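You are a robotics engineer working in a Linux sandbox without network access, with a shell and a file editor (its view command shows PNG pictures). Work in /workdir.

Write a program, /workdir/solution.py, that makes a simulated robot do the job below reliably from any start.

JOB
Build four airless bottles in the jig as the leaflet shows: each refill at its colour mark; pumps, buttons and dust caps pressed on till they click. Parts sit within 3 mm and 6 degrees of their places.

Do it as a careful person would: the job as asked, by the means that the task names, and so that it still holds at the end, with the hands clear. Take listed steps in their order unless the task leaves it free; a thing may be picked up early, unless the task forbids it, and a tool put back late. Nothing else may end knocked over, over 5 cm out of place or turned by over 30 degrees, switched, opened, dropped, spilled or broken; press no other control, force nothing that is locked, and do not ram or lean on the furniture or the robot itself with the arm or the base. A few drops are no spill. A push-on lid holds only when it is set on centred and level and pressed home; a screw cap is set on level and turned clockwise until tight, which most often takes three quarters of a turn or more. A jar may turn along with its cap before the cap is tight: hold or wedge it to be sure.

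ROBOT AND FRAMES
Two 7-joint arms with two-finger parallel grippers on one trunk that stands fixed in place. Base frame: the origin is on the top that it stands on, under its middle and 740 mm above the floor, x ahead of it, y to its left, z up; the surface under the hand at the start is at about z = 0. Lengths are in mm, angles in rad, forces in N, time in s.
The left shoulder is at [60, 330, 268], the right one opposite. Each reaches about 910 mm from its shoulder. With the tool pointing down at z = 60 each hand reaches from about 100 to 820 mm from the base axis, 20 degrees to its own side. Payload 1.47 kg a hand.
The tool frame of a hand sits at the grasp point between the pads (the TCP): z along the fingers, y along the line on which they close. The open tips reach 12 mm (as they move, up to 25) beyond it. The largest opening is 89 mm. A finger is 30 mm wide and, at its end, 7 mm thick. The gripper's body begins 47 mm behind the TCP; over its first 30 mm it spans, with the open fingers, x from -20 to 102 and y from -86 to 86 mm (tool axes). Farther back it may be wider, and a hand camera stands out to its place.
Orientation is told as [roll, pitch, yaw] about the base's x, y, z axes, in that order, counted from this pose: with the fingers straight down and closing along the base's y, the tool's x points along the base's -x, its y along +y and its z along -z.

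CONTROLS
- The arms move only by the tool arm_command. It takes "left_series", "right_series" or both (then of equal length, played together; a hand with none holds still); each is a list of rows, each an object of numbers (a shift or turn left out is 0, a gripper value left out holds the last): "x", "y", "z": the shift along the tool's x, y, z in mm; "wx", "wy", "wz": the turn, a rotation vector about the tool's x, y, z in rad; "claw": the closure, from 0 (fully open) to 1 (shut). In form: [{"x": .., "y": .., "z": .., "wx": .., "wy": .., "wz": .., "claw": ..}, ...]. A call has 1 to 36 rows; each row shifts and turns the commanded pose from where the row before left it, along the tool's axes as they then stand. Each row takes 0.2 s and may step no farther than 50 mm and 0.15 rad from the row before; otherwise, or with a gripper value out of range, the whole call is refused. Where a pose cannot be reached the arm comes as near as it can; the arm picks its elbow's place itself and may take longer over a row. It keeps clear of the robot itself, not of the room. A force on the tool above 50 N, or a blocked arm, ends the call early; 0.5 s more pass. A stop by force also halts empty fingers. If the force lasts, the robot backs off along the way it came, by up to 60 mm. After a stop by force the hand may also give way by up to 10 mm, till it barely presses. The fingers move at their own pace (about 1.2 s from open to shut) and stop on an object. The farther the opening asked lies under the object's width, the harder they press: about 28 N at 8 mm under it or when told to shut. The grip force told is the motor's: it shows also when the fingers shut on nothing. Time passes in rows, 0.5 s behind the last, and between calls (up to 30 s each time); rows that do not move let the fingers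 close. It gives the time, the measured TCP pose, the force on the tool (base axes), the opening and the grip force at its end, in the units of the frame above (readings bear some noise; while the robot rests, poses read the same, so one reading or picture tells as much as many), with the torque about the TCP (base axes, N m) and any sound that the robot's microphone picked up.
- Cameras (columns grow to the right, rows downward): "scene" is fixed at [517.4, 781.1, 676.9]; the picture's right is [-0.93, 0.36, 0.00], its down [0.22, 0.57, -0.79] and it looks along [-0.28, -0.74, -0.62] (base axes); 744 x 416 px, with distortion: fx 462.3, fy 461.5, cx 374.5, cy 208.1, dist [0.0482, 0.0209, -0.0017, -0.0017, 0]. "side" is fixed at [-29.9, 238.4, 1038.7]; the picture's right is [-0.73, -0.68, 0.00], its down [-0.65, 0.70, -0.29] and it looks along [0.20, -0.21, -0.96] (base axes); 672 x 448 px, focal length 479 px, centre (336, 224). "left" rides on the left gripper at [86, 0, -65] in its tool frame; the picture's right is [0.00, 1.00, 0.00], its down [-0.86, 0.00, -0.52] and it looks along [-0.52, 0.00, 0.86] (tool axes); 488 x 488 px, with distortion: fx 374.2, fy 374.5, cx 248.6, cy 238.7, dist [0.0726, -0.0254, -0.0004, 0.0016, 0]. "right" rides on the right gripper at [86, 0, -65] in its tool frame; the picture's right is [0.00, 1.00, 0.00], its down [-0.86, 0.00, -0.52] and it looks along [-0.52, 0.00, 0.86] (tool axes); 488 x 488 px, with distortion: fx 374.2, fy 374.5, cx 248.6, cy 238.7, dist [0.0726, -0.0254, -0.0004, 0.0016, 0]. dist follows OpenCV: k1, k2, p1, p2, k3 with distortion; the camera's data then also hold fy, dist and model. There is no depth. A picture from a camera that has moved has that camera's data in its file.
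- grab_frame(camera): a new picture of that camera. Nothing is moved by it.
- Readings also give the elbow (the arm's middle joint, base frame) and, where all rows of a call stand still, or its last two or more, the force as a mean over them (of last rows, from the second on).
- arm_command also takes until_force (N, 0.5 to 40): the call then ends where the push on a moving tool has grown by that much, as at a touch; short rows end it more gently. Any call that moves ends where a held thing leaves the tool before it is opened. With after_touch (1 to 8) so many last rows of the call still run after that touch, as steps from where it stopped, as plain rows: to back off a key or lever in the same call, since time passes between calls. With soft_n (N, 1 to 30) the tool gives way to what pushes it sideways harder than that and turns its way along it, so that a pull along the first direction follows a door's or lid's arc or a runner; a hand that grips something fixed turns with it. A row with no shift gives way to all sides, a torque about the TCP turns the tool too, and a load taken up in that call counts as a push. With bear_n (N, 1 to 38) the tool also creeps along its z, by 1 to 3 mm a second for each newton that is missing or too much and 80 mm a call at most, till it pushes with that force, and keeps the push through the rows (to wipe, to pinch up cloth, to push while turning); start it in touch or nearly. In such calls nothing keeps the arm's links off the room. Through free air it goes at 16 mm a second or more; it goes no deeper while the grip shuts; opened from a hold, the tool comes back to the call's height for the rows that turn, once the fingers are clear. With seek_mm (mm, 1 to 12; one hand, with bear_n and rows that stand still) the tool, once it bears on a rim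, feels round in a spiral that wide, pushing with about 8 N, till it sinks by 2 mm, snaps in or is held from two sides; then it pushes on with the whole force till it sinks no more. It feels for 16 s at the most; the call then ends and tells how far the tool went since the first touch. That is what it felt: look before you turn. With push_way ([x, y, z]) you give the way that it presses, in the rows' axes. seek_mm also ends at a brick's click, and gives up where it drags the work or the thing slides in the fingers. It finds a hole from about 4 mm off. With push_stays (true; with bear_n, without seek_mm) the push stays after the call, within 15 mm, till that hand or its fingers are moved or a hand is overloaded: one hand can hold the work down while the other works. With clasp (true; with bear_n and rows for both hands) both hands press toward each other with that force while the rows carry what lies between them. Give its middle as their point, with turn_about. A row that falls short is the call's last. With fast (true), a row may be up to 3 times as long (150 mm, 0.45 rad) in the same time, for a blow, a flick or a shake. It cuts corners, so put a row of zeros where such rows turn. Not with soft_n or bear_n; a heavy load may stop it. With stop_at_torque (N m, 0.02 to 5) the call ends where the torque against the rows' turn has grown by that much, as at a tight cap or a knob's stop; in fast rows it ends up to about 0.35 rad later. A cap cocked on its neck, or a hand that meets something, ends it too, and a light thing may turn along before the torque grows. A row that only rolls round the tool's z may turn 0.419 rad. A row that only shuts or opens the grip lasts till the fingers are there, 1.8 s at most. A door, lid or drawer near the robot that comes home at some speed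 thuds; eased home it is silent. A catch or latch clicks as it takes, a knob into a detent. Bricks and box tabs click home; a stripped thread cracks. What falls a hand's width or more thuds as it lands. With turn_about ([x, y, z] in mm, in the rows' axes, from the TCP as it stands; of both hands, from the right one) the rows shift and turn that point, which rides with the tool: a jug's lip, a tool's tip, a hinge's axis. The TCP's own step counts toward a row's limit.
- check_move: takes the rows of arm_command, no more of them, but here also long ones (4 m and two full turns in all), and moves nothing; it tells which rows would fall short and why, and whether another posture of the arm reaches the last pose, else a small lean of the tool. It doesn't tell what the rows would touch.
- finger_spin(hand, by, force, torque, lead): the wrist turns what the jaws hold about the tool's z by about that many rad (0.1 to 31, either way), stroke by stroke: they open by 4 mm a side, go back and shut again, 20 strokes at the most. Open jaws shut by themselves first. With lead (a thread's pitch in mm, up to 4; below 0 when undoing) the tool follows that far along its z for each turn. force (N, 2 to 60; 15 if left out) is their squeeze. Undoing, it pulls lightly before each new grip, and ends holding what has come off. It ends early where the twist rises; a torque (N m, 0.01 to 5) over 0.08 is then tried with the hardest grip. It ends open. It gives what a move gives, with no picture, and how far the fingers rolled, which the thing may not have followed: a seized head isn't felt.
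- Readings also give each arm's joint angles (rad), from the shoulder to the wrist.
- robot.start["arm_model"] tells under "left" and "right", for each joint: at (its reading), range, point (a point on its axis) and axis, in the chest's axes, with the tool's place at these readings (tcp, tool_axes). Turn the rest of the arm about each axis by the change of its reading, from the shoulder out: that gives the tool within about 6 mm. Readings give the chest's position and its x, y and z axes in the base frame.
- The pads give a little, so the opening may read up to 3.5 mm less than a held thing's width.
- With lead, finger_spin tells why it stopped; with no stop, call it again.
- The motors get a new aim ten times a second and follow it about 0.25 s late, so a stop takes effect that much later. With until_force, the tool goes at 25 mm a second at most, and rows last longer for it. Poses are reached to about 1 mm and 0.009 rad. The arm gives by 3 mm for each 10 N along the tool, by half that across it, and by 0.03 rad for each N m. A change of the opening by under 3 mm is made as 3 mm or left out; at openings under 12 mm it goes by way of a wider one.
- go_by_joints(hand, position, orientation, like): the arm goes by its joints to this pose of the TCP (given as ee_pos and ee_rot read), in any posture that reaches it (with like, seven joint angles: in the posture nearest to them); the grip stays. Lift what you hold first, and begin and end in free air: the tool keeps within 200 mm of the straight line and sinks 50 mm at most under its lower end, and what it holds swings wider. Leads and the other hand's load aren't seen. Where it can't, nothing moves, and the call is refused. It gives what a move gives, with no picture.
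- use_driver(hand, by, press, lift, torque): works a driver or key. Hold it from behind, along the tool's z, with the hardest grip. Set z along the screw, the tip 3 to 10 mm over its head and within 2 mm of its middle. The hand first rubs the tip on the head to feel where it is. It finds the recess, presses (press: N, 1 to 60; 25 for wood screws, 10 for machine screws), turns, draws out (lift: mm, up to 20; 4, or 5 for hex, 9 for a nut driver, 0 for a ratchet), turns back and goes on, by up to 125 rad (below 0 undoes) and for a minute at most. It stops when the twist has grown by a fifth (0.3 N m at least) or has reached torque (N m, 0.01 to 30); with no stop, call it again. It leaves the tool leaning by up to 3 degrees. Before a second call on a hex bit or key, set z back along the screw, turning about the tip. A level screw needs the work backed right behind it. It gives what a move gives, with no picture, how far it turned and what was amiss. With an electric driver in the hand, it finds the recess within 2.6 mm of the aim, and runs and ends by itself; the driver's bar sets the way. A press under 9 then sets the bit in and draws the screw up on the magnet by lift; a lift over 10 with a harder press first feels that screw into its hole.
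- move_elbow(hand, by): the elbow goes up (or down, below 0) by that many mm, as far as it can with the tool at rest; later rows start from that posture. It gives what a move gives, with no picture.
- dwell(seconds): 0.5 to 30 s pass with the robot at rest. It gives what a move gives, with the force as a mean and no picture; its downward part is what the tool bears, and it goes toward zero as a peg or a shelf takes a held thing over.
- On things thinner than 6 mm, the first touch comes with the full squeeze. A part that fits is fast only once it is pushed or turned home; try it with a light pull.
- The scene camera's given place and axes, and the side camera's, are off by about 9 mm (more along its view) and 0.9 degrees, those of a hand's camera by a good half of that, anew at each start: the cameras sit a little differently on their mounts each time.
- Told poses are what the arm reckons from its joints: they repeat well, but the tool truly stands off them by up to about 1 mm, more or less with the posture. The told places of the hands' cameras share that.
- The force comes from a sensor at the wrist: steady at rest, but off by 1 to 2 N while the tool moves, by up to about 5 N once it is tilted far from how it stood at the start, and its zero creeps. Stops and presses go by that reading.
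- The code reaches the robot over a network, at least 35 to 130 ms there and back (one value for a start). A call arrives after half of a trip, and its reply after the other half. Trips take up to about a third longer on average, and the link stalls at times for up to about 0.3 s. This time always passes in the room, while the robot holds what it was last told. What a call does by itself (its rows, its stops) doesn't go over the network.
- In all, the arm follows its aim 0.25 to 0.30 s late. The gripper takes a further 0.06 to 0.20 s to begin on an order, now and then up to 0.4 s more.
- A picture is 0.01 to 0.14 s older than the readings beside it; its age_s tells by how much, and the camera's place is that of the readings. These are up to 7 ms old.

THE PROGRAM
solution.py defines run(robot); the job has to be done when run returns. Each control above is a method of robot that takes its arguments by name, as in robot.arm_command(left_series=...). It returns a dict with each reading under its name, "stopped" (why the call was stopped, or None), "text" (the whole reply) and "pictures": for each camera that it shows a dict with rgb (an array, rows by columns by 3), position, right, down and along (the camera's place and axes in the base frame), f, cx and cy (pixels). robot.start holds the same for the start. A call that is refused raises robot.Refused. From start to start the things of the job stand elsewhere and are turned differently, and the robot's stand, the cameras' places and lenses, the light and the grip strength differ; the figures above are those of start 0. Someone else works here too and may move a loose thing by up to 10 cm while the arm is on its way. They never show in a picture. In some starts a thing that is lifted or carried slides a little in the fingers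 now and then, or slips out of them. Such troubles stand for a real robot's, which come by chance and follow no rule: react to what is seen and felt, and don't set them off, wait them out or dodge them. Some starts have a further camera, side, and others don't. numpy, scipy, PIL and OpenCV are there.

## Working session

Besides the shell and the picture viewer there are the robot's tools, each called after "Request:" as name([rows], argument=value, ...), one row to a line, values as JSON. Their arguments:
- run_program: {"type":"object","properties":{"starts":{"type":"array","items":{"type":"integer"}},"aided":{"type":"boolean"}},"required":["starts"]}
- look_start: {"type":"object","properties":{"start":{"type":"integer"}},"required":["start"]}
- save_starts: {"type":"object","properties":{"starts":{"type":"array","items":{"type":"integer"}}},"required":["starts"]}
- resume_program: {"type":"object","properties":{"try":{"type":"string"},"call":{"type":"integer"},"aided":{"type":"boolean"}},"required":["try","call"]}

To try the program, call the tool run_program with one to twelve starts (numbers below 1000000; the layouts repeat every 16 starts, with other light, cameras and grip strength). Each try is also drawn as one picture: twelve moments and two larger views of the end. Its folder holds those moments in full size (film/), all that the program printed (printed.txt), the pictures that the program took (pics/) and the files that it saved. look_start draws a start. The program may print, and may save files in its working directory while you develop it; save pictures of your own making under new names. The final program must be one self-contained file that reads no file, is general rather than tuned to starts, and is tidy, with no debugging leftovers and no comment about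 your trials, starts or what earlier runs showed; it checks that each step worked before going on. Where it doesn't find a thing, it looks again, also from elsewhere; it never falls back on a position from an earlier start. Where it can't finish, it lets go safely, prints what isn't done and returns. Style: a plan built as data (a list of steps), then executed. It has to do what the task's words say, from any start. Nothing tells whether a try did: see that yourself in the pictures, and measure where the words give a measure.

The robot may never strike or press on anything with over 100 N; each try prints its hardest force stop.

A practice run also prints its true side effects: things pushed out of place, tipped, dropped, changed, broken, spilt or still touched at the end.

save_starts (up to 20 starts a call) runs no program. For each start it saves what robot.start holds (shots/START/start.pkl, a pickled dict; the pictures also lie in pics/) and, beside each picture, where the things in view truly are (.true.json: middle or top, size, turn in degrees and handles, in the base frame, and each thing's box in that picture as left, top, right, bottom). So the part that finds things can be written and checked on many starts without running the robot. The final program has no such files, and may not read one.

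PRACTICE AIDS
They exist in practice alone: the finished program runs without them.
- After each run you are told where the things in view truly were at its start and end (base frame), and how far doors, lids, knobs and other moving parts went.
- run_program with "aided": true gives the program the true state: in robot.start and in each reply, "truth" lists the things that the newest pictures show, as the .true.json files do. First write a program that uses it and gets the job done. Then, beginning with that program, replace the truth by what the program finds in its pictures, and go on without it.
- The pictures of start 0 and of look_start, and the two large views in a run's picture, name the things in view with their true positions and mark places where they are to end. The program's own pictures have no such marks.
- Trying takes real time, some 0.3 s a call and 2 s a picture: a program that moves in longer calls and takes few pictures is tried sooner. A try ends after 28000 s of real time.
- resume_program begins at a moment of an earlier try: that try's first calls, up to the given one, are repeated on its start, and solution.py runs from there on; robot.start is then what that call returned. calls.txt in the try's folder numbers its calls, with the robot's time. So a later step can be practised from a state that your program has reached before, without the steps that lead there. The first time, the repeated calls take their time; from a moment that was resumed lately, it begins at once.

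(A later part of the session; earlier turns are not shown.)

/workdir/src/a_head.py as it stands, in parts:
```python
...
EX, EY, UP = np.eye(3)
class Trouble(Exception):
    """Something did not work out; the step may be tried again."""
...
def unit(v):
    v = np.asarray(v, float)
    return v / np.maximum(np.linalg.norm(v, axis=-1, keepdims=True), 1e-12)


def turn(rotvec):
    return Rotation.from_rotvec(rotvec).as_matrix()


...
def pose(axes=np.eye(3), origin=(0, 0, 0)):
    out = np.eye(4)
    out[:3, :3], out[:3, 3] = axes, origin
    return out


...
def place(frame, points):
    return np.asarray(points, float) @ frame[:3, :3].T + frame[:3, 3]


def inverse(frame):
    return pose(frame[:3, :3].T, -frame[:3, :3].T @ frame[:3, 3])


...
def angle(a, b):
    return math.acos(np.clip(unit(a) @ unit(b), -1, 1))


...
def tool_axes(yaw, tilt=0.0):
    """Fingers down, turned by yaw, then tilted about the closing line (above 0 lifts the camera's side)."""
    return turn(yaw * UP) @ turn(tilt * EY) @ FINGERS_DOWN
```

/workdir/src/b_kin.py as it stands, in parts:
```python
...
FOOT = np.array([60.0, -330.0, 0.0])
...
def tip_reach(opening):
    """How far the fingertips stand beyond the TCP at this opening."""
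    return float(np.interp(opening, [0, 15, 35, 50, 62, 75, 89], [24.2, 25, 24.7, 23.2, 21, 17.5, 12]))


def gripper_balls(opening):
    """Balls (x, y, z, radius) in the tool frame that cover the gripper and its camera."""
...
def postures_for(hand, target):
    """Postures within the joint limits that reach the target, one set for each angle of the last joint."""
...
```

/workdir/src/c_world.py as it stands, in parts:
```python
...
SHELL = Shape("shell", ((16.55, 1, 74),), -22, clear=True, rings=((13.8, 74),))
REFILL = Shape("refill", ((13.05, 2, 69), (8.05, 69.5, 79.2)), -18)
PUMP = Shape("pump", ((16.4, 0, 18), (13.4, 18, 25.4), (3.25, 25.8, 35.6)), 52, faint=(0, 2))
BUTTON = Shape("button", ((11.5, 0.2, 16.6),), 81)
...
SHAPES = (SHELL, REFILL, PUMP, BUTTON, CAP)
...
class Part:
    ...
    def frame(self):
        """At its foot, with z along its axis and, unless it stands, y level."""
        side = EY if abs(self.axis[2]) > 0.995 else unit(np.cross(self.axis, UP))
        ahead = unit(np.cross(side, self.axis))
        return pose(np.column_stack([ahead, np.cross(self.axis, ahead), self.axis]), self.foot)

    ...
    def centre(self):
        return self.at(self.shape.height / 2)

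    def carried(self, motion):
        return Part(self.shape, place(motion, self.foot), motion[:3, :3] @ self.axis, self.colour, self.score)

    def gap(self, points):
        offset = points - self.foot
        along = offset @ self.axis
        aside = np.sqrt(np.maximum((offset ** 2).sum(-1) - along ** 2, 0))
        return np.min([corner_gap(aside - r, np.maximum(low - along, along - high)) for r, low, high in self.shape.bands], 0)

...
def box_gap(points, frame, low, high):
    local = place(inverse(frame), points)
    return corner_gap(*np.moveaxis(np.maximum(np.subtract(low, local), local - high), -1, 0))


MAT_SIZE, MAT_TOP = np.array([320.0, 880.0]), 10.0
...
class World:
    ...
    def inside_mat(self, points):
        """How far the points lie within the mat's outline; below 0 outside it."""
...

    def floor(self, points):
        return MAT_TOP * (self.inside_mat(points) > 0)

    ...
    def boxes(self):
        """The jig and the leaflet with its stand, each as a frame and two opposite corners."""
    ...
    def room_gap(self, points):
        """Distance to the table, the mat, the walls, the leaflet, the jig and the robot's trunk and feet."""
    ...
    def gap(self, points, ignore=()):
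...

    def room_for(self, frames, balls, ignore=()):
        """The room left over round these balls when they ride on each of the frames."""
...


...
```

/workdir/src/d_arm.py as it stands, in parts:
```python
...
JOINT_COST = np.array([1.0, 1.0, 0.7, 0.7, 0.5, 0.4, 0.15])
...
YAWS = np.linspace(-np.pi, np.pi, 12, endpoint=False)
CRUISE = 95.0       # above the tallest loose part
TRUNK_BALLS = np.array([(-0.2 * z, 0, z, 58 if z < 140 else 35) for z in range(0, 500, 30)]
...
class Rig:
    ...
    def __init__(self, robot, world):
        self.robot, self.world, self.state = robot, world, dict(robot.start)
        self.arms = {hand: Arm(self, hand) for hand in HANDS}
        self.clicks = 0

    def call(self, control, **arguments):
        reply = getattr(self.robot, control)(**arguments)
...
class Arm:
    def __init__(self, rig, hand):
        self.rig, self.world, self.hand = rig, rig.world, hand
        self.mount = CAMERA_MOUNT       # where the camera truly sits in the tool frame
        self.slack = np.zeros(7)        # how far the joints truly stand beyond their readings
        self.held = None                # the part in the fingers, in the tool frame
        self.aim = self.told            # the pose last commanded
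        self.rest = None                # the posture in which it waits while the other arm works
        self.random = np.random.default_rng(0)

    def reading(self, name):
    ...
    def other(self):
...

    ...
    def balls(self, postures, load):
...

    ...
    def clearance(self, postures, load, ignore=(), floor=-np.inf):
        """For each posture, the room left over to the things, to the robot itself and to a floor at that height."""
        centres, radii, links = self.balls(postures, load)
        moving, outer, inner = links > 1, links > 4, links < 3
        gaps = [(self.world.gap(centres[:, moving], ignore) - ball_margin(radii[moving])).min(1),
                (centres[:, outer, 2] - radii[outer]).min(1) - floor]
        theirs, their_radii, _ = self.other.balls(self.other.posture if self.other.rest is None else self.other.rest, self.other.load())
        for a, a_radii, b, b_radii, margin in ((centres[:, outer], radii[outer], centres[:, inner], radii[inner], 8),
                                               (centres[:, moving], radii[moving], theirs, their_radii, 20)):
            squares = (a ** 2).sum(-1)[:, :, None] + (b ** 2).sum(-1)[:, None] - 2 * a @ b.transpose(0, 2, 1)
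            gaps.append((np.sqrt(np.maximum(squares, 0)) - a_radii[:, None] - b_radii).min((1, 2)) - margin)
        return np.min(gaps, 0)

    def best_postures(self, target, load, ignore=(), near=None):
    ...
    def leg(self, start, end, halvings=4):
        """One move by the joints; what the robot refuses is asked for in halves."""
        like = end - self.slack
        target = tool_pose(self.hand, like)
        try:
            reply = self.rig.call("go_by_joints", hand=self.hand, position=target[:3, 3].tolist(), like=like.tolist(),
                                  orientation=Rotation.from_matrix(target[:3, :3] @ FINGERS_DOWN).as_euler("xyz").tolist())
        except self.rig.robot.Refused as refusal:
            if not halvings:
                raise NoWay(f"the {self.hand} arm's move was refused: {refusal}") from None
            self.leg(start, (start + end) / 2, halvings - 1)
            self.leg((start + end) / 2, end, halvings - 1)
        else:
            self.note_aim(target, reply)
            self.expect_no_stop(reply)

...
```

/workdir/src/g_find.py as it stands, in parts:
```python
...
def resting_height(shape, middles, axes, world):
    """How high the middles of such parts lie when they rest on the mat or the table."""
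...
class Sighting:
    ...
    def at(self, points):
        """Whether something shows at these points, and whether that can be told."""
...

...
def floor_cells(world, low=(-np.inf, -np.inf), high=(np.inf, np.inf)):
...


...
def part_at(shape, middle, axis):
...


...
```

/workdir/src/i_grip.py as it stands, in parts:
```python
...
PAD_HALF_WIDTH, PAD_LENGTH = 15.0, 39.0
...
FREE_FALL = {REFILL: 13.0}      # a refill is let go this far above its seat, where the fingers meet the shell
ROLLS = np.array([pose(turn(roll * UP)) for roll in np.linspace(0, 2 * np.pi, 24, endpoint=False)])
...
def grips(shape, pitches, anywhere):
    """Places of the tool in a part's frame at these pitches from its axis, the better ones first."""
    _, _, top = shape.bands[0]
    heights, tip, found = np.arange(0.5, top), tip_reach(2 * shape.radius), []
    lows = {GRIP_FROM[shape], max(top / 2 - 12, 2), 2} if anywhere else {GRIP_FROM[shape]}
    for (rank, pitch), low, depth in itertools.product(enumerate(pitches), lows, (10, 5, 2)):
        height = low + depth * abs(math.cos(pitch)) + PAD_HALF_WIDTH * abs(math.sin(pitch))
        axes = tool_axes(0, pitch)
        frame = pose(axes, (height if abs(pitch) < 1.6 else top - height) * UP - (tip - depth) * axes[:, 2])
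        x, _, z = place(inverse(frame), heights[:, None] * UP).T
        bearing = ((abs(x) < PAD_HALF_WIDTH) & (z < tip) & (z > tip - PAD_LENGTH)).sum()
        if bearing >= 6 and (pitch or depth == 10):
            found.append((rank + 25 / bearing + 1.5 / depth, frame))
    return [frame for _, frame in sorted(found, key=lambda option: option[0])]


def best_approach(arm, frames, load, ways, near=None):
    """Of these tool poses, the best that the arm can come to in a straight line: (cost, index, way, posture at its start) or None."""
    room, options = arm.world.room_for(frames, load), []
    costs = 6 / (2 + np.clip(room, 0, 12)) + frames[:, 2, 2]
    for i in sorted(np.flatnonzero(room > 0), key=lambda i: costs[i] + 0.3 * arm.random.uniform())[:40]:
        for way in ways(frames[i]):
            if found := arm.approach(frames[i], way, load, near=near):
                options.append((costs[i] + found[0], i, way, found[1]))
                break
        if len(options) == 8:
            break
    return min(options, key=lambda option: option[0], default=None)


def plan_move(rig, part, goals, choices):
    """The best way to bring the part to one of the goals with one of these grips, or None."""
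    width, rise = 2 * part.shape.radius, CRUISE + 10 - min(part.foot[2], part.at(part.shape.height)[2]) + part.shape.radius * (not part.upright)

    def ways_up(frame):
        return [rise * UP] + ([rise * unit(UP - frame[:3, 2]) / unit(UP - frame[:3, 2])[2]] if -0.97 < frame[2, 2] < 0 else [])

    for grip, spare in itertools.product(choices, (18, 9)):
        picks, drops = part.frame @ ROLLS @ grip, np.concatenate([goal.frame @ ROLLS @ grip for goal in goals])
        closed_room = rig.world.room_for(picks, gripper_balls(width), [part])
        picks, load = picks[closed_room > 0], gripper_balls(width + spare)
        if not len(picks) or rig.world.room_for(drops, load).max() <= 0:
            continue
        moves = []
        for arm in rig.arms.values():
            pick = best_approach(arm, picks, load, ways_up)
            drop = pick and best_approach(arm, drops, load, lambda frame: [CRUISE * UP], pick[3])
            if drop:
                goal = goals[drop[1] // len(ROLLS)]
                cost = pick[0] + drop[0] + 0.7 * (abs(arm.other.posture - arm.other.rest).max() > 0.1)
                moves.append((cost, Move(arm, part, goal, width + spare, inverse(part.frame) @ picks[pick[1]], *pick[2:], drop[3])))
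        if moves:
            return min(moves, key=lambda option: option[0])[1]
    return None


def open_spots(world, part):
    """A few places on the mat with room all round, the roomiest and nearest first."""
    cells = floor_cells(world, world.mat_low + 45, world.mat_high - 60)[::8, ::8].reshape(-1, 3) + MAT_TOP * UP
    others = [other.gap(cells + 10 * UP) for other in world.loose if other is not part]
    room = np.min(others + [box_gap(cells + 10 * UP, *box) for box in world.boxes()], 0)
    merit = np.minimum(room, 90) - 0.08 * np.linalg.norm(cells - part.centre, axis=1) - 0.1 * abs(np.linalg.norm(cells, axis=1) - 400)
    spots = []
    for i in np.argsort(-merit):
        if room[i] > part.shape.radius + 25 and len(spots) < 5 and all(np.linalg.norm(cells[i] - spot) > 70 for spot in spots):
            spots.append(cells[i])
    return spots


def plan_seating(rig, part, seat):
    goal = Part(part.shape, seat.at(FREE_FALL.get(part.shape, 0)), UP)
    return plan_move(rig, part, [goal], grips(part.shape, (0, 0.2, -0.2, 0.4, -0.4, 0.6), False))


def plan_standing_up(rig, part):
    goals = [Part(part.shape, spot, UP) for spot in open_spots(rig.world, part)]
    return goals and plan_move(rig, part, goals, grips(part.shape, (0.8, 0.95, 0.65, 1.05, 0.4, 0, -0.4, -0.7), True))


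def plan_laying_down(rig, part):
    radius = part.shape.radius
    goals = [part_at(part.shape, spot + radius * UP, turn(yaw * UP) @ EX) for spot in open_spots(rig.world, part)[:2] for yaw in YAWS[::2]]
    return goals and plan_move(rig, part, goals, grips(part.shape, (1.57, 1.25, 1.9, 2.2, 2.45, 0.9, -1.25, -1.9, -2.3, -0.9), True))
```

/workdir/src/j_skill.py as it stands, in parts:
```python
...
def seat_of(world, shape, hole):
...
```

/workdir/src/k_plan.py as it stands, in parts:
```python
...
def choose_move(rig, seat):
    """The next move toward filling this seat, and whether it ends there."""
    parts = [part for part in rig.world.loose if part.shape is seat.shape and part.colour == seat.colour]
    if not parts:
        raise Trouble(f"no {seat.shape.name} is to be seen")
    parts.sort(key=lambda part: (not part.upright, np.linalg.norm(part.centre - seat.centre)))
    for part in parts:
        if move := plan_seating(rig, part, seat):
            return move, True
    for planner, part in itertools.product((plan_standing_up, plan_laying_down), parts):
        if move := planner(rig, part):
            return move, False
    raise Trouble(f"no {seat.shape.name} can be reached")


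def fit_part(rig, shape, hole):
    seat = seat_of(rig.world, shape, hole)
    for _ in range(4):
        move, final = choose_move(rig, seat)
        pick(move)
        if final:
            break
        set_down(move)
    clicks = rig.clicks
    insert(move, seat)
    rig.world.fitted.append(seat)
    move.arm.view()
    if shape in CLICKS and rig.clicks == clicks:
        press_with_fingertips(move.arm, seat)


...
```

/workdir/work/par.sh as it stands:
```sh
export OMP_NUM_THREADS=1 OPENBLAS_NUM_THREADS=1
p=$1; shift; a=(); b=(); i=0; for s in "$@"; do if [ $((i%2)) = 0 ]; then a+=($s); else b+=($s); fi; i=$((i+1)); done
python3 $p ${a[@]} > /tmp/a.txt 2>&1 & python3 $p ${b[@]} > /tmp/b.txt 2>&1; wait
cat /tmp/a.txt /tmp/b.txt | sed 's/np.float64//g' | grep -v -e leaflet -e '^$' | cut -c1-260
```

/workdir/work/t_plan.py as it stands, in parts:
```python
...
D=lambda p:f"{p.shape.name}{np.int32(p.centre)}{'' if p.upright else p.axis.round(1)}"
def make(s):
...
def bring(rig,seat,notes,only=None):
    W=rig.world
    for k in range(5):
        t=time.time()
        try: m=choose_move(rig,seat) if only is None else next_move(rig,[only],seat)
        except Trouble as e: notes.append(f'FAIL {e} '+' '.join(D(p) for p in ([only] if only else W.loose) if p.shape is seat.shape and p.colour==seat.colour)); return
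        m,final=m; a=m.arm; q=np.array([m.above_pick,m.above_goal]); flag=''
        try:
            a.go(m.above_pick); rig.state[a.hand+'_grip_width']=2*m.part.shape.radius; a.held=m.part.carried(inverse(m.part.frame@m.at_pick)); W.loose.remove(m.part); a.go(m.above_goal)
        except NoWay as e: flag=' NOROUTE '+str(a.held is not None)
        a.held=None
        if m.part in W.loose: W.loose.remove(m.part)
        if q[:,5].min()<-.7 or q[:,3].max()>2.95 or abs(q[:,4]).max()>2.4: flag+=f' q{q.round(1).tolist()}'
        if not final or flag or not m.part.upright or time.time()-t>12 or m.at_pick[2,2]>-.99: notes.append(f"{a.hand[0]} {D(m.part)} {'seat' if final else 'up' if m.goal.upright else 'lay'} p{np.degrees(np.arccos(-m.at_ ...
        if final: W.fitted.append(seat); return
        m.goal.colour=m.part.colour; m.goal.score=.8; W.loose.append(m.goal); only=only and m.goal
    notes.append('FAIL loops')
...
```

Request:
run_program(starts=[1])

```text
start 1: the program ran to its end; ended at 131 s after 131 calls; force stops 0; side effects: none; picture: runs/022_start1/film.png
truly, at the start (base frame, mm): outer shell middle [164.0, 224.0, 37.0], turned 137.0 degrees; serum refill middle [382.0, 229.0, 50.0], turned 14.0 degrees; outer shell middle [370.0, -178.0, 47.0], turned -26.0 degrees; serum refill middle [238.0, 230.0, 50.0], turned 159.0 degrees; outer shell middle [390.0, -81.0, 47.0], turned -91.0 degrees; serum refill middle [431.0, 203.0, 50.0], turned -144.0 degrees; outer shell middle [414.0, 142.0, 47.0], turned -18.0 degrees; serum refill middle [330.0, 241.0, 50.0], turned -96.0 degrees; airless pump middle [206.0, -39.0, 28.0], turned -164.0 degrees; push button middle [207.0, -269.0, 19.0], turned 104.0 degrees; dust cap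 middle [196.0, -473.0, 27.0], turned -114.0 degrees; airless pump middle [391.0, 58.0, 28.0], turned 77.0 degrees; push button middle [371.0, -473.0, 19.0], turned -151.0 degrees; dust cap middle [492.0, -472.0, 27.0], turned 173.0 degrees; airless pump middle [428.0, -129.0, 28.0], turned 79.0 degrees; push button middle [495.0, -340.0, 19.0], turned 60.0 degrees
truly, at the end (base frame, mm): outer shell middle [164.0, 224.0, 37.0], turned 137.0 degrees; serum refill middle [382.0, 229.0, 50.0], turned 14.0 degrees; outer shell middle [370.0, -178.0, 47.0], turned -26.0 degrees; serum refill middle [238.0, 230.0, 50.0], turned 159.0 degrees; outer shell middle [390.0, -81.0, 47.0], turned -91.0 degrees; serum refill middle [431.0, 203.0, 50.0], turned -144.0 degrees; outer shell middle [414.0, 142.0, 47.0], turned -18.0 degrees; serum refill middle [330.0, 241.0, 50.0], turned -96.0 degrees; airless pump middle [206.0, -39.0, 28.0], turned -164.0 degrees; push button middle [207.0, -269.0, 19.0], turned 104.0 degrees; dust cap middle [196.0, -473.0, 27.0], turned -114.0 degrees; airless pump middle [391.0, 58.0, 28.0], turned 77.0 degrees; push button middle [371.0, -473.0, 19.0], turned -151.0 degrees; dust cap middle [492.0, -472.0, 27.0], turned 173.0 degrees; airless pump middle [428.0, -129.0, 28.0], turned 79.0 degrees; push button middle [495.0, -340.0, 19.0], turned 60.0 degrees
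```

```bash
cd /workdir && grep -E 'PROBE|Error' runs/022_start1/out.txt | cut -c15-420
```

```text
PROBE J6 asked [ 0.3  -0.6   0.    1.9   0.   -1.62  0.  ] got [ 0.28 -0.6   0.01  1.9   0.01 -1.62  0.01] [ 96. 319. 916.] {(4, 6): -20}
PROBE   check every row is in reach
PROBE J4 asked [ 0.   -1.5   0.    3.15  0.    0.9   0.  ] got [ 0.   -1.49  0.    3.15 -0.    0.9   0.01] [320. 330. 229.] {(1, 5): 38, (1, 6): 39, (2, 4): 33}
PROBE   check every row is in reach
PROBE flip asked [ 1.54 -0.86 -0.48  2.77  2.76 -1.2   1.63] got [ 1.46 -0.81 -0.44  2.76  2.75 -1.14  1.55] [176. 258. 188.] {(1, 7): 18, (4, 6): 1}
PROBE   check left hand would fall short: row 1 (row 1: the arm would meet the robot's body; short by 25.0 mm and 0.0 rad; no clear posture reaches the last pose from here; it does with the tool turned by [0.262, 0.454, 0.0] rad about the base axes)
PROBE flip2 asked [ 0.6  -0.9  -0.6   2.8   2.61 -1.28 -1.7 ] got [ 0.59 -0.89 -0.59  2.79  2.59 -1.23 -1.71] [168. 418. 180.] {(1, 7): 19, (4, 6): -5}
PROBE   check left hand would fall short: row 1 (row 1: the arm would meet the robot's body; short by 26.0 mm and 0.0 rad; no clear posture reaches the last pose from here; it does with the tool turned by [-0.227, 0.14, 0.017] rad about the base axes)
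PROBE curl asked [ 0.   -1.14  0.    2.78  0.    1.95  0.  ] got [-0.   -1.12 -0.    2.77  0.    1.9  -0.  ] [140. 330. 238.] {(1, 7): 23, (2, 7): 18}
PROBE   check left hand would fall short: row 1 (row 1: the arm would meet the robot's body; short by 26.0 mm and 0.0 rad; no clear posture reaches the last pose from here)
PROBE curl2 asked [ 0.   -1.06  0.    2.72  0.    1.75  1.57] got [-0.04 -1.05  0.02  2.71  0.01  1.7   1.55] [201. 330. 249.] {(1, 7): 31}
PROBE   check left hand would fall short: row 1 (row 1: the arm would meet the robot's body; short by 16.0 mm and 0.0 rad; no clear posture reaches the last pose from here)
```

```bash
cd /workdir
python3 - <<'E'
p='src/d_arm.py'; s=open(p).read()
s=s.replace("centres[:, inner], radii[inner], 8),","centres[:, inner], radii[inner], 22),").replace("theirs, their_radii, 20)):","theirs, their_radii, 22)):")
s=s.replace("""        self.random = np.random.default_rng(0)
""","""        self.barred = []                # postures that the robot has refused
        self.random = np.random.default_rng(0)
""")
s=s.replace("""            gaps.append((np.sqrt(np.maximum(squares, 0)) - a_radii[:, None] - b_radii).min((1, 2)) - margin)
""","""            gaps.append((np.sqrt(np.maximum(squares, 0)) - a_radii[:, None] - b_radii).min((1, 2)) - margin)
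        gaps += [100 * (abs(np.atleast_2d(postures) - barred) @ JOINT_COST - 0.3) for barred in self.barred]
""")
s=s.replace("""            if not halvings:
                raise NoWay""","""            if not halvings:
                self.barred.append(end)
                raise NoWay""")
open(p,'w').write(s)
p='src/i_grip.py'; s=open(p).read()
a=s.index("def open_spots")
s=s[:a]+'''def open_spots(world, part):
    """A few places on the mat with room all round, the roomiest and handiest first."""
    cells = floor_cells(world, world.mat_low + 45, world.mat_high - 60)[::8, ::8].reshape(-1, 3) + MAT_TOP * UP
    others = [other.gap(cells + 10 * UP) for other in world.loose if other is not part]
    room = np.min(others + [box_gap(cells + 10 * UP, *box) for box in world.boxes()], 0)
    from_foot = np.hypot(cells[:, 0] - FOOT[0], abs(cells[:, 1]) + FOOT[1])
    merit = np.minimum(room, 90) - 0.06 * np.linalg.norm(cells - part.centre, axis=1) - 0.3 * np.maximum(300 - from_foot, 0)
    spots = []
    for i in np.argsort(-merit):
        if room[i] > part.shape.radius + 25 and len(spots) < 5 and all(np.linalg.norm(cells[i] - spot) > 70 for spot in spots):
            spots.append(cells[i])
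    return spots


def resting_places(world, part, tilt, drop=0.0):
    """The part at the open spots, tilted this far from upright to various sides, and raised by drop."""
    axes = [turn(yaw * UP) @ turn(tilt * EY) @ UP for yaw in (YAWS[::2] if tilt else [0])]
    middles = [(spot * [1, 1, 0], axis) for spot in open_spots(world, part) for axis in axes]
    return [part_at(part.shape, middle + (resting_height(part.shape, middle, axis[None, None], world).item() + drop) * UP, axis) for middle, axis in middles]


def plan_seating(rig, part, seat):
    goal = Part(part.shape, seat.at(FREE_FALL.get(part.shape, 0)), UP)
    return plan_move(rig, part, [goal], grips(part.shape, (0, 0.2, -0.2, 0.4, -0.4, 0.6), False))


def plan_standing_up(rig, part):
    """A move that sets the part down upright, or else so little tilted that it rights itself."""
    safe_tilt = 0.5 * math.atan2(2 * part.shape.radius, part.shape.height)
    choices = grips(part.shape, (0, 0.4, -0.4, 0.8, 0.95, 0.65, 1.05, -0.7), True)
    return (plan_move(rig, part, resting_places(rig.world, part, 0), choices)
            or plan_move(rig, part, resting_places(rig.world, part, safe_tilt, 2), grips(part.shape, safe_tilt + np.array([0.8, 0.95, 0.6]), True)))


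def plan_laying_down(rig, part):
    """A move that lays the part where it can be stood up from."""
    world, loose = rig.world, rig.world.loose
    choices = grips(part.shape, (1.57, 1.25, 1.9, 2.2, 2.45, 0.9, -1.25, -1.9, -2.3, -0.9), True)
    for drop in (0, 4):
        goals = resting_places(world, part, np.pi / 2, drop)
        for _ in range(5):
            if not (move := plan_move(rig, part, goals, choices)):
                break
            laid = move.goal.carried(pose(origin=-drop * UP))
            world.loose = [laid if other is part else other for other in loose]
            onward, world.loose = plan_standing_up(rig, laid), loose
            if onward:
                return move
            goals.remove(move.goal)
    return None


def next_move(rig, parts, seat):
    """The next move that brings one of these parts toward the seat, and whether it ends there."""
    for part in parts:
        if move := plan_seating(rig, part, seat):
            return move, True
    for planner, part in itertools.product((plan_standing_up, plan_laying_down), parts):
        if move := planner(rig, part):
            return move, False
    raise Trouble(f"no {seat.shape.name} can be reached")
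'''
s=s.replace("""    for grip, spare in itertools.product(choices, (18, 9)):
""","""    for grip, spare in itertools.product(choices if goals else (), (18, 9)):
""")
open(p,'w').write(s)
p='src/k_plan.py'; s=open(p).read()
a=s.index("    for part in parts:\n        if move := plan_seating"); b=s.index("def fit_part")
s=s[:a]+"    return next_move(rig, parts, seat)\n\n\n"+s[b:]
open(p,'w').write(s)
p='work/t_plan.py'; s=open(p).read()
s=s.replace("        if q[:,5].min()<-.7 or q[:,3].max()>2.95 or abs(q[:,4]).max()>2.4: flag+=f' q{q.round(1).tolist()}'\n","").replace("np.arccos(-m.at_pick[2,2])","angle(m.at_pick[:3,2],-UP)").replace("or not m.part.upright or","or").replace("m.at_pick[2,2]>-.99","m.at_pick[2,2]>-.95")
s=s.replace("m.goal.colour=m.part.colour;","m.goal=part_at(m.goal.shape,np.r_[m.goal.centre[:2],10+(m.goal.shape.height/2 if m.goal.axis[2]>.5 else m.goal.shape.radius)],UP if m.goal.axis[2]>.5 else m.goal.axis); m.goal.colour=m.part.colour;").replace("'up' if m.goal.upright else","('up%.0f'%np.degrees(angle(m.goal.axis,UP))) if m.goal.axis[2]>.5 else")
open(p,'w').write(s)
E
time bash work/par.sh work/t_plan.py 0 1 2 3 4 5 6 7 8 9 10 11 12 13 15
```

```text
0 l refill[138 419  13][-1.  0.  0.] lay p90 o18 2s
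0 l refill[377 316  23][0.5 0.9 0. ] up0 p54 o18 0s
0 r pump[ 174 -269   23][-0.4  0.   0.9] seat p23 o18 10s
0 r dust cap[ 528 -157   16][1. 0. 0.] up0 p60 o18 1s
4 l button[ 527 -125   11][ 1.  -0.2 -0. ] lay p90 o9 1s
4 l button[ 425 -115   21][ 0.5 -0.9  0. ] up27 p73 o18 1s
6 l refill[569 163  13][ 1. -0.  0.] lay p90 o9 1s
6 l refill[393 -11  23][ 0.5 -0.9  0. ] up0 p54 o18 0s
6 r button[ 520 -392    8] seat p23 o18 0s
8 l refill[163 376  49] seat p23 o18 9s
8 r dust cap[106 -48  16][-1. -0. -0.] lay p90 o9 1s
8 r dust cap[ 311 -149   26][ 0.5 -0.9  0. ] up0 p54 o18 1s
10 r button[ 176 -365   12][-0.5 -0.   0.9] up0 p60 o18 23s
12 l refill[170 339  39] seat p23 o18 8s
15 r button[ 159 -276   18] seat p23 o18 8s
3 r dust cap[ 539 -195   16][ 1. -0.  0.] up0 p60 o18 1s
5 l refill[555 358  13][ 1. -0.  0.] lay p90 o9 2s
5 l refill[440 461  23][1. 0. 0.] up0 p46 o18 0s
5 l dust cap[ 164 -127   16][-1.  0. -0.] up0 p54 o18 1s
5 r dust cap[ 539 -155   16][ 1.  -0.2 -0. ] up0 p60 o18 1s
7 r button[ 531 -309   11][1. 0. 0.] up27 p73 o18 0s
9 r shell[131 232  16][1.  0.2 0. ] up0 p60 o18 1s
11 r dust cap[ 533 -288   16][ 1. -0.  0.] up0 p60 o18 7s
11 r dust cap[ 161 -283   16][-1. -0. -0.] lay p90 o9 8s
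11 r dust cap[ 344 -230   26][ 0.5 -0.9  0. ] up0 p54 o18 0s
13 FAIL no refill can be reached refill[ 97 412  13][-1.  -0.1  0. ]
13 r dust cap[ 495 -230   16][ 1.  -0.1  0. ] up23 p69 o18 1s
real	2m19.940s
user	4m0.656s
sys	0m2.405s
```

```bash
cd /workdir && cat > work/t_p2.py <<'E'
import sys; sys.argv=sys.argv[:1]
exec(open('/workdir/work/t_plan.py').read())
W,rig=make(13); p=next(p for p in W.loose if p.shape is REFILL and not p.upright); W.loose=[q for q in W.loose if q.shape is not SHELL]
print(p.foot,p.axis,W.mat_low,W.mat_high,[D(q) for q in W.loose if np.linalg.norm(q.centre-p.centre)<160])
for grip in grips(REFILL,(1.57,1.25,1.9,2.2,2.45,2.7),True):
    picks=p.frame@ROLLS@grip; load=gripper_balls(35); ok=W.room_for(picks,load)>0
    for i in np.flatnonzero(ok):
        out=[]
        for a in rig.arms.values():
            q=postures_for(a.hand,picks[i])
            if len(q): c=a.clearance(q,load); out.append((a.hand[0],len(q),round(c.max()),q[c.argmax()].round(1)))
        if max([o[2] for o in out]+[-99])>-9: print('pitch %.2f'%angle(grip[:3,2],-UP),picks[i][:3,3].round(),picks[i][:3,2].round(1),picks[i][:3,0].round(1),*out)
E
python3 work/t_p2.py | cut -c1-250 | head -40
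```

```text
[137.04 414.22  13.03] [-1.   -0.05  0.  ] [ 137.45 -270.4 ] [457.45 609.6 ] ['refill[ 97 412  13][-1.  -0.1  0. ]']
pitch 1.57 [120. 418.  32.] [ 0.  -0.3 -1. ] [-1.  -0.1 -0. ] ('l', 111, -8, array([-0.2,  0.1, -1.1,  2.8, -2.9, -0.6, -1.6]))
pitch 1.57 [120. 419.  35.] [ 0.  -0.3 -1. ] [-1.  -0.1 -0. ] ('l', 109, -8, array([ 2.5, -0. ,  2.4,  2.8, -2.9, -0.6, -1.4]))
pitch 1.90 [113. 419.  34.] [-0.3 -0.3 -0.9] [-0.9  0.   0.3] ('l', 153, -2, array([ 0.4,  1.3, -1.6,  2.9, -2.1, -1.2, -2.3]))
```

```bash
cd /workdir && python3 - <<'E'
p='src/d_arm.py'; s=open(p).read()
s=s.replace("""        for a, a_radii, b, b_radii, margin in ((centres[:, outer], radii[outer], centres[:, inner], radii[inner], 22),
                                               (centres[:, moving], radii[moving], theirs, their_radii, 22)):
""","""        for a, a_radii, b, b_radii in ((centres[:, outer], radii[outer], centres[:, inner], radii[inner]), (centres[:, moving], radii[moving], theirs, their_radii)):
""").replace("- b_radii).min((1, 2)) - margin)","- b_radii).min((1, 2)) - self.rig.body_margin)")
s=s.replace("        self.clicks = 0\n","        self.clicks = 0\n        self.body_margin = BODY_MARGINS[0]\n")
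s=s.replace("CRUISE = 95.0 ","BODY_MARGINS = (22.0, 16.0)     # the room that the arms keep to the robot itself: as a rule, and where need be\nCRUISE = 95.0 ")
open(p,'w').write(s)
p='src/i_grip.py'; s=open(p).read()
a=s.index("def next_move")
s=s[:a]+'''def next_move(rig, parts, seat):
    """The next move that brings one of these parts toward the seat, and whether it ends there."""
    for rig.body_margin in BODY_MARGINS:
        for part in parts:
            if move := plan_seating(rig, part, seat):
                return move, True
        for planner, part in itertools.product((plan_standing_up, plan_laying_down), parts):
            if move := planner(rig, part):
                return move, False
    raise Trouble(f"no {seat.shape.name} can be reached")
'''
s=s.replace("(1.57, 1.25, 1.9, 2.2, 2.45, 0.9, -1.25, -1.9, -2.3, -0.9)","(1.57, 1.25, 1.9, 2.2, 2.45, 0.9, 1.75, 2.05, -1.25, -1.9, -2.3, -0.9)")
open(p,'w').write(s)
E
cat > work/t_p3.py <<'E'
import sys; seeds=[int(a) for a in sys.argv[1:]]; sys.argv=sys.argv[:1]
exec(open('/workdir/work/t_plan.py').read())
for seed in seeds:
  rnd=np.random.default_rng(seed); n=0; t0=time.time()
  for s in rnd.choice([0,1,2,5,8,13,12],3,replace=False):
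    W,rig=make(s); base=W.loose; k=0
    while k<12:
        sh=SHAPES[rnd.integers(5)]; c=W.jig[:3,3]*[1,1,0]+[rnd.uniform(-190,235),rnd.uniform(-430,365),0]; m=W.inside_mat(c)
        foot=np.hypot(c[0]-60,abs(c[1])-330)
        if foot<110 or np.hypot(*c[:2])<120: continue
        out=-EX if c[0]<W.jig[0,3] else EX; kind='stand'
        if -sh.radius<m<1 and sh is not PUMP: ax=turn(rnd.normal()*.15*UP)@out; c=c+out*(sh.height/2+rnd.uniform(0,12)+max(m,-0)); kind='lie'
        elif -sh.radius<m<1: ax=unit(UP+.4*out); c=c+out*(18+m-sh.radius+16); kind='lean'
        elif foot<150 or np.hypot(*c[:2])<170 or m<0: ax=UP
        elif rnd.uniform()<.05: ax=turn(rnd.uniform(0,7)*UP)@EX; kind='lie'
        elif rnd.uniform()<.02 and sh is not REFILL: ax=-UP; kind='inv'
        else: continue
        p=part_at(sh,c+resting_height(sh,c,np.array(ax)[None,None],W).item()*UP,np.array(ax,float)); p.colour=W.colours[0] if sh is REFILL else None; p.score=.8
        B=p.balls()
        if kind=='lie' and m<1 and p.centre[2]>sh.radius+1: p.foot=p.foot+out*8; p.foot[2]=sh.radius; B=p.balls()
        if (W.room_gap(B[:,:3]+[0,0,0])<min(B[:,2].min()-W.floor(B[:,:3]).max(),sh.radius)-1).any(): continue
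        k+=1; W.loose=[q for q in base if SHAPES.index(q.shape)>=SHAPES.index(sh) and q.gap(B[:,:3]).min()>sh.radius+14]+[p]
        W.fitted=[seat_of(W,x,h) for x in SHAPES[:SHAPES.index(sh)] for h in range(4)]; notes=[]; t=time.time()
        bring(rig,seat_of(W,sh,int(rnd.integers(4))),notes,p); n+=1
        if any('FAIL' in x or 'NOROUTE' in x for x in notes) or len(notes)>2 or time.time()-t>45: print(s,kind,round(foot),np.int32(W.jig[:2,3]),*notes,round(time.time()-t),flush=True)
  print('done',n,round(time.time()-t0))
E
python3 work/t_plan.py 13; time bash work/par.sh work/t_p3.py 1 2 3 4
```

```text
13 l refill[ 97 412  13][-1.  -0.1  0. ] lay p109 o18 17s
13 l refill[390 542  23][-1. -0.  0.] up0 p54 o18 1s
13 r dust cap[ 495 -230   16][ 1.  -0.1  0. ] up23 p69 o18 1s
2 stand 326 [289  20] FAIL no button can be reached button[173 -23   8] 3
13 stand 145 [239 169] FAIL no button can be reached button[177 244  18] 13
done 36 71
8 lie 276 [240  70] FAIL no button can be reached button[108  62  11][-1.  0.  0.] 4
done 36 58
done 36 58
12 lie 211 [289  19] r shell[ 143 -157   16][-1.  -0.2  0. ] up0 p54 o18 2s NOROUTE False 3
13 stand 146 [239 169] FAIL no button can be reached button[202 300  18] 3
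done 36 64
real	2m8.885s
user	4m8.474s
sys	0m1.546s
```

```bash
cd /workdir && python3 - <<'E'
p='src/i_grip.py'; s=open(p).read()
a=s.index("    for (rank, pitch), low, depth in"); b=s.index("def best_approach")
s=s[:a]+'''    for (rank, pitch), low, depth, aside in itertools.product(enumerate(pitches), lows, (10, 5, 2), (0, 8, -8)):
        if abs(pitch) > 0.7 and aside or abs(pitch) < 0.1 and depth < 10:
            continue
        height = low + depth * abs(math.cos(pitch)) + PAD_HALF_WIDTH * abs(math.sin(pitch)) - aside * math.sin(pitch)
        axes = tool_axes(0, pitch)
        frame = pose(axes, (height if abs(pitch) < 1.6 else top - height) * UP - (tip - depth) * axes[:, 2] + aside * axes[:, 0])
        x, _, z = place(inverse(frame), heights[:, None] * UP).T
        bearing = ((abs(x) < PAD_HALF_WIDTH) & (z < tip) & (z > tip - PAD_LENGTH)).sum()
        if bearing >= 6:
            found.append((rank + 25 / bearing + 1.5 / depth + 0.3 * abs(aside), frame))
    return [frame for _, frame in sorted(found, key=lambda option: option[0])]


'''+s[b:]
open(p,'w').write(s)
E
cat > work/t_p2.py <<'E'
import sys; sys.argv=sys.argv[:1]
exec(open('/workdir/work/t_plan.py').read())
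for sh in SHAPES:
    G=grips(sh,(0,.2,-.2,.4,-.4,.6),False); print(sh.name,len(G),sorted({round(place(g,[(x,0,tip_reach(2*sh.radius)) for x in(-15,15)])[:,2].min(),1).item() for g in G}))
for s,c,ax in ((13,(177,244,18.3),UP),(13,(202,300,18.3),UP),(8,(108,62,11.5),-EX),(2,(173,-23,8.3),UP)):
    W,rig=make(s); p=part_at(BUTTON,np.array(c,float),ax); W.loose=[q for q in W.loose if SHAPES.index(q.shape)>=3 and q.gap(p.balls()[:,:3]).min()>25.5]+[p]
    print(D(p),[D(q) for q in W.loose if np.linalg.norm(q.centre-p.centre)<130]); notes=[]; bring(rig,seat_of(W,BUTTON,1),notes,p); print(notes)
    if 'FAIL' not in ' '.join(notes): continue
    best=[]
    for grip in grips(BUTTON,(0,.2,-.2,.4,-.4,.6,.9,1.25,1.57,1.9,2.2),True):
        picks=p.frame@ROLLS@grip; load=gripper_balls(32); ok=W.room_for(picks,load)>0
        for i in np.flatnonzero(ok):
            for a in rig.arms.values():
                q=postures_for(a.hand,picks[i])
                if len(q): c=a.clearance(q,load); best.append((round(c.max(),1).item(),a.hand,'pitch %.2f'%angle(grip[:3,2],-UP),picks[i][:3,2].round(1).tolist(),q[c.argmax()].round(1).tolist()))
    print(len(best),*sorted(best)[::-1][:3],sep='\n  ')
E
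python3 work/t_p2.py | cut -c1-250
```

```text
shell 48 [52.0]
refill 32 [59.0]
pump 43 [4.0]
button 38 [4.5]
dust cap 48 [14.0]
button[177 244  18] ['button[177 244  18]']
[]
button[202 300  18] ['button[202 300  18]']
[]
button[108  62  11][-1. -0. -0.] ['button[148  92  18]', 'dust cap[106 -48  16][-1. -0. -0.]', 'button[108  62  11][-1. -0. -0.]']
['FAIL no button can be reached button[108  62  11][-1. -0. -0.]']
0
button[173 -23   8] ['button[173 -23   8]']
[]
```

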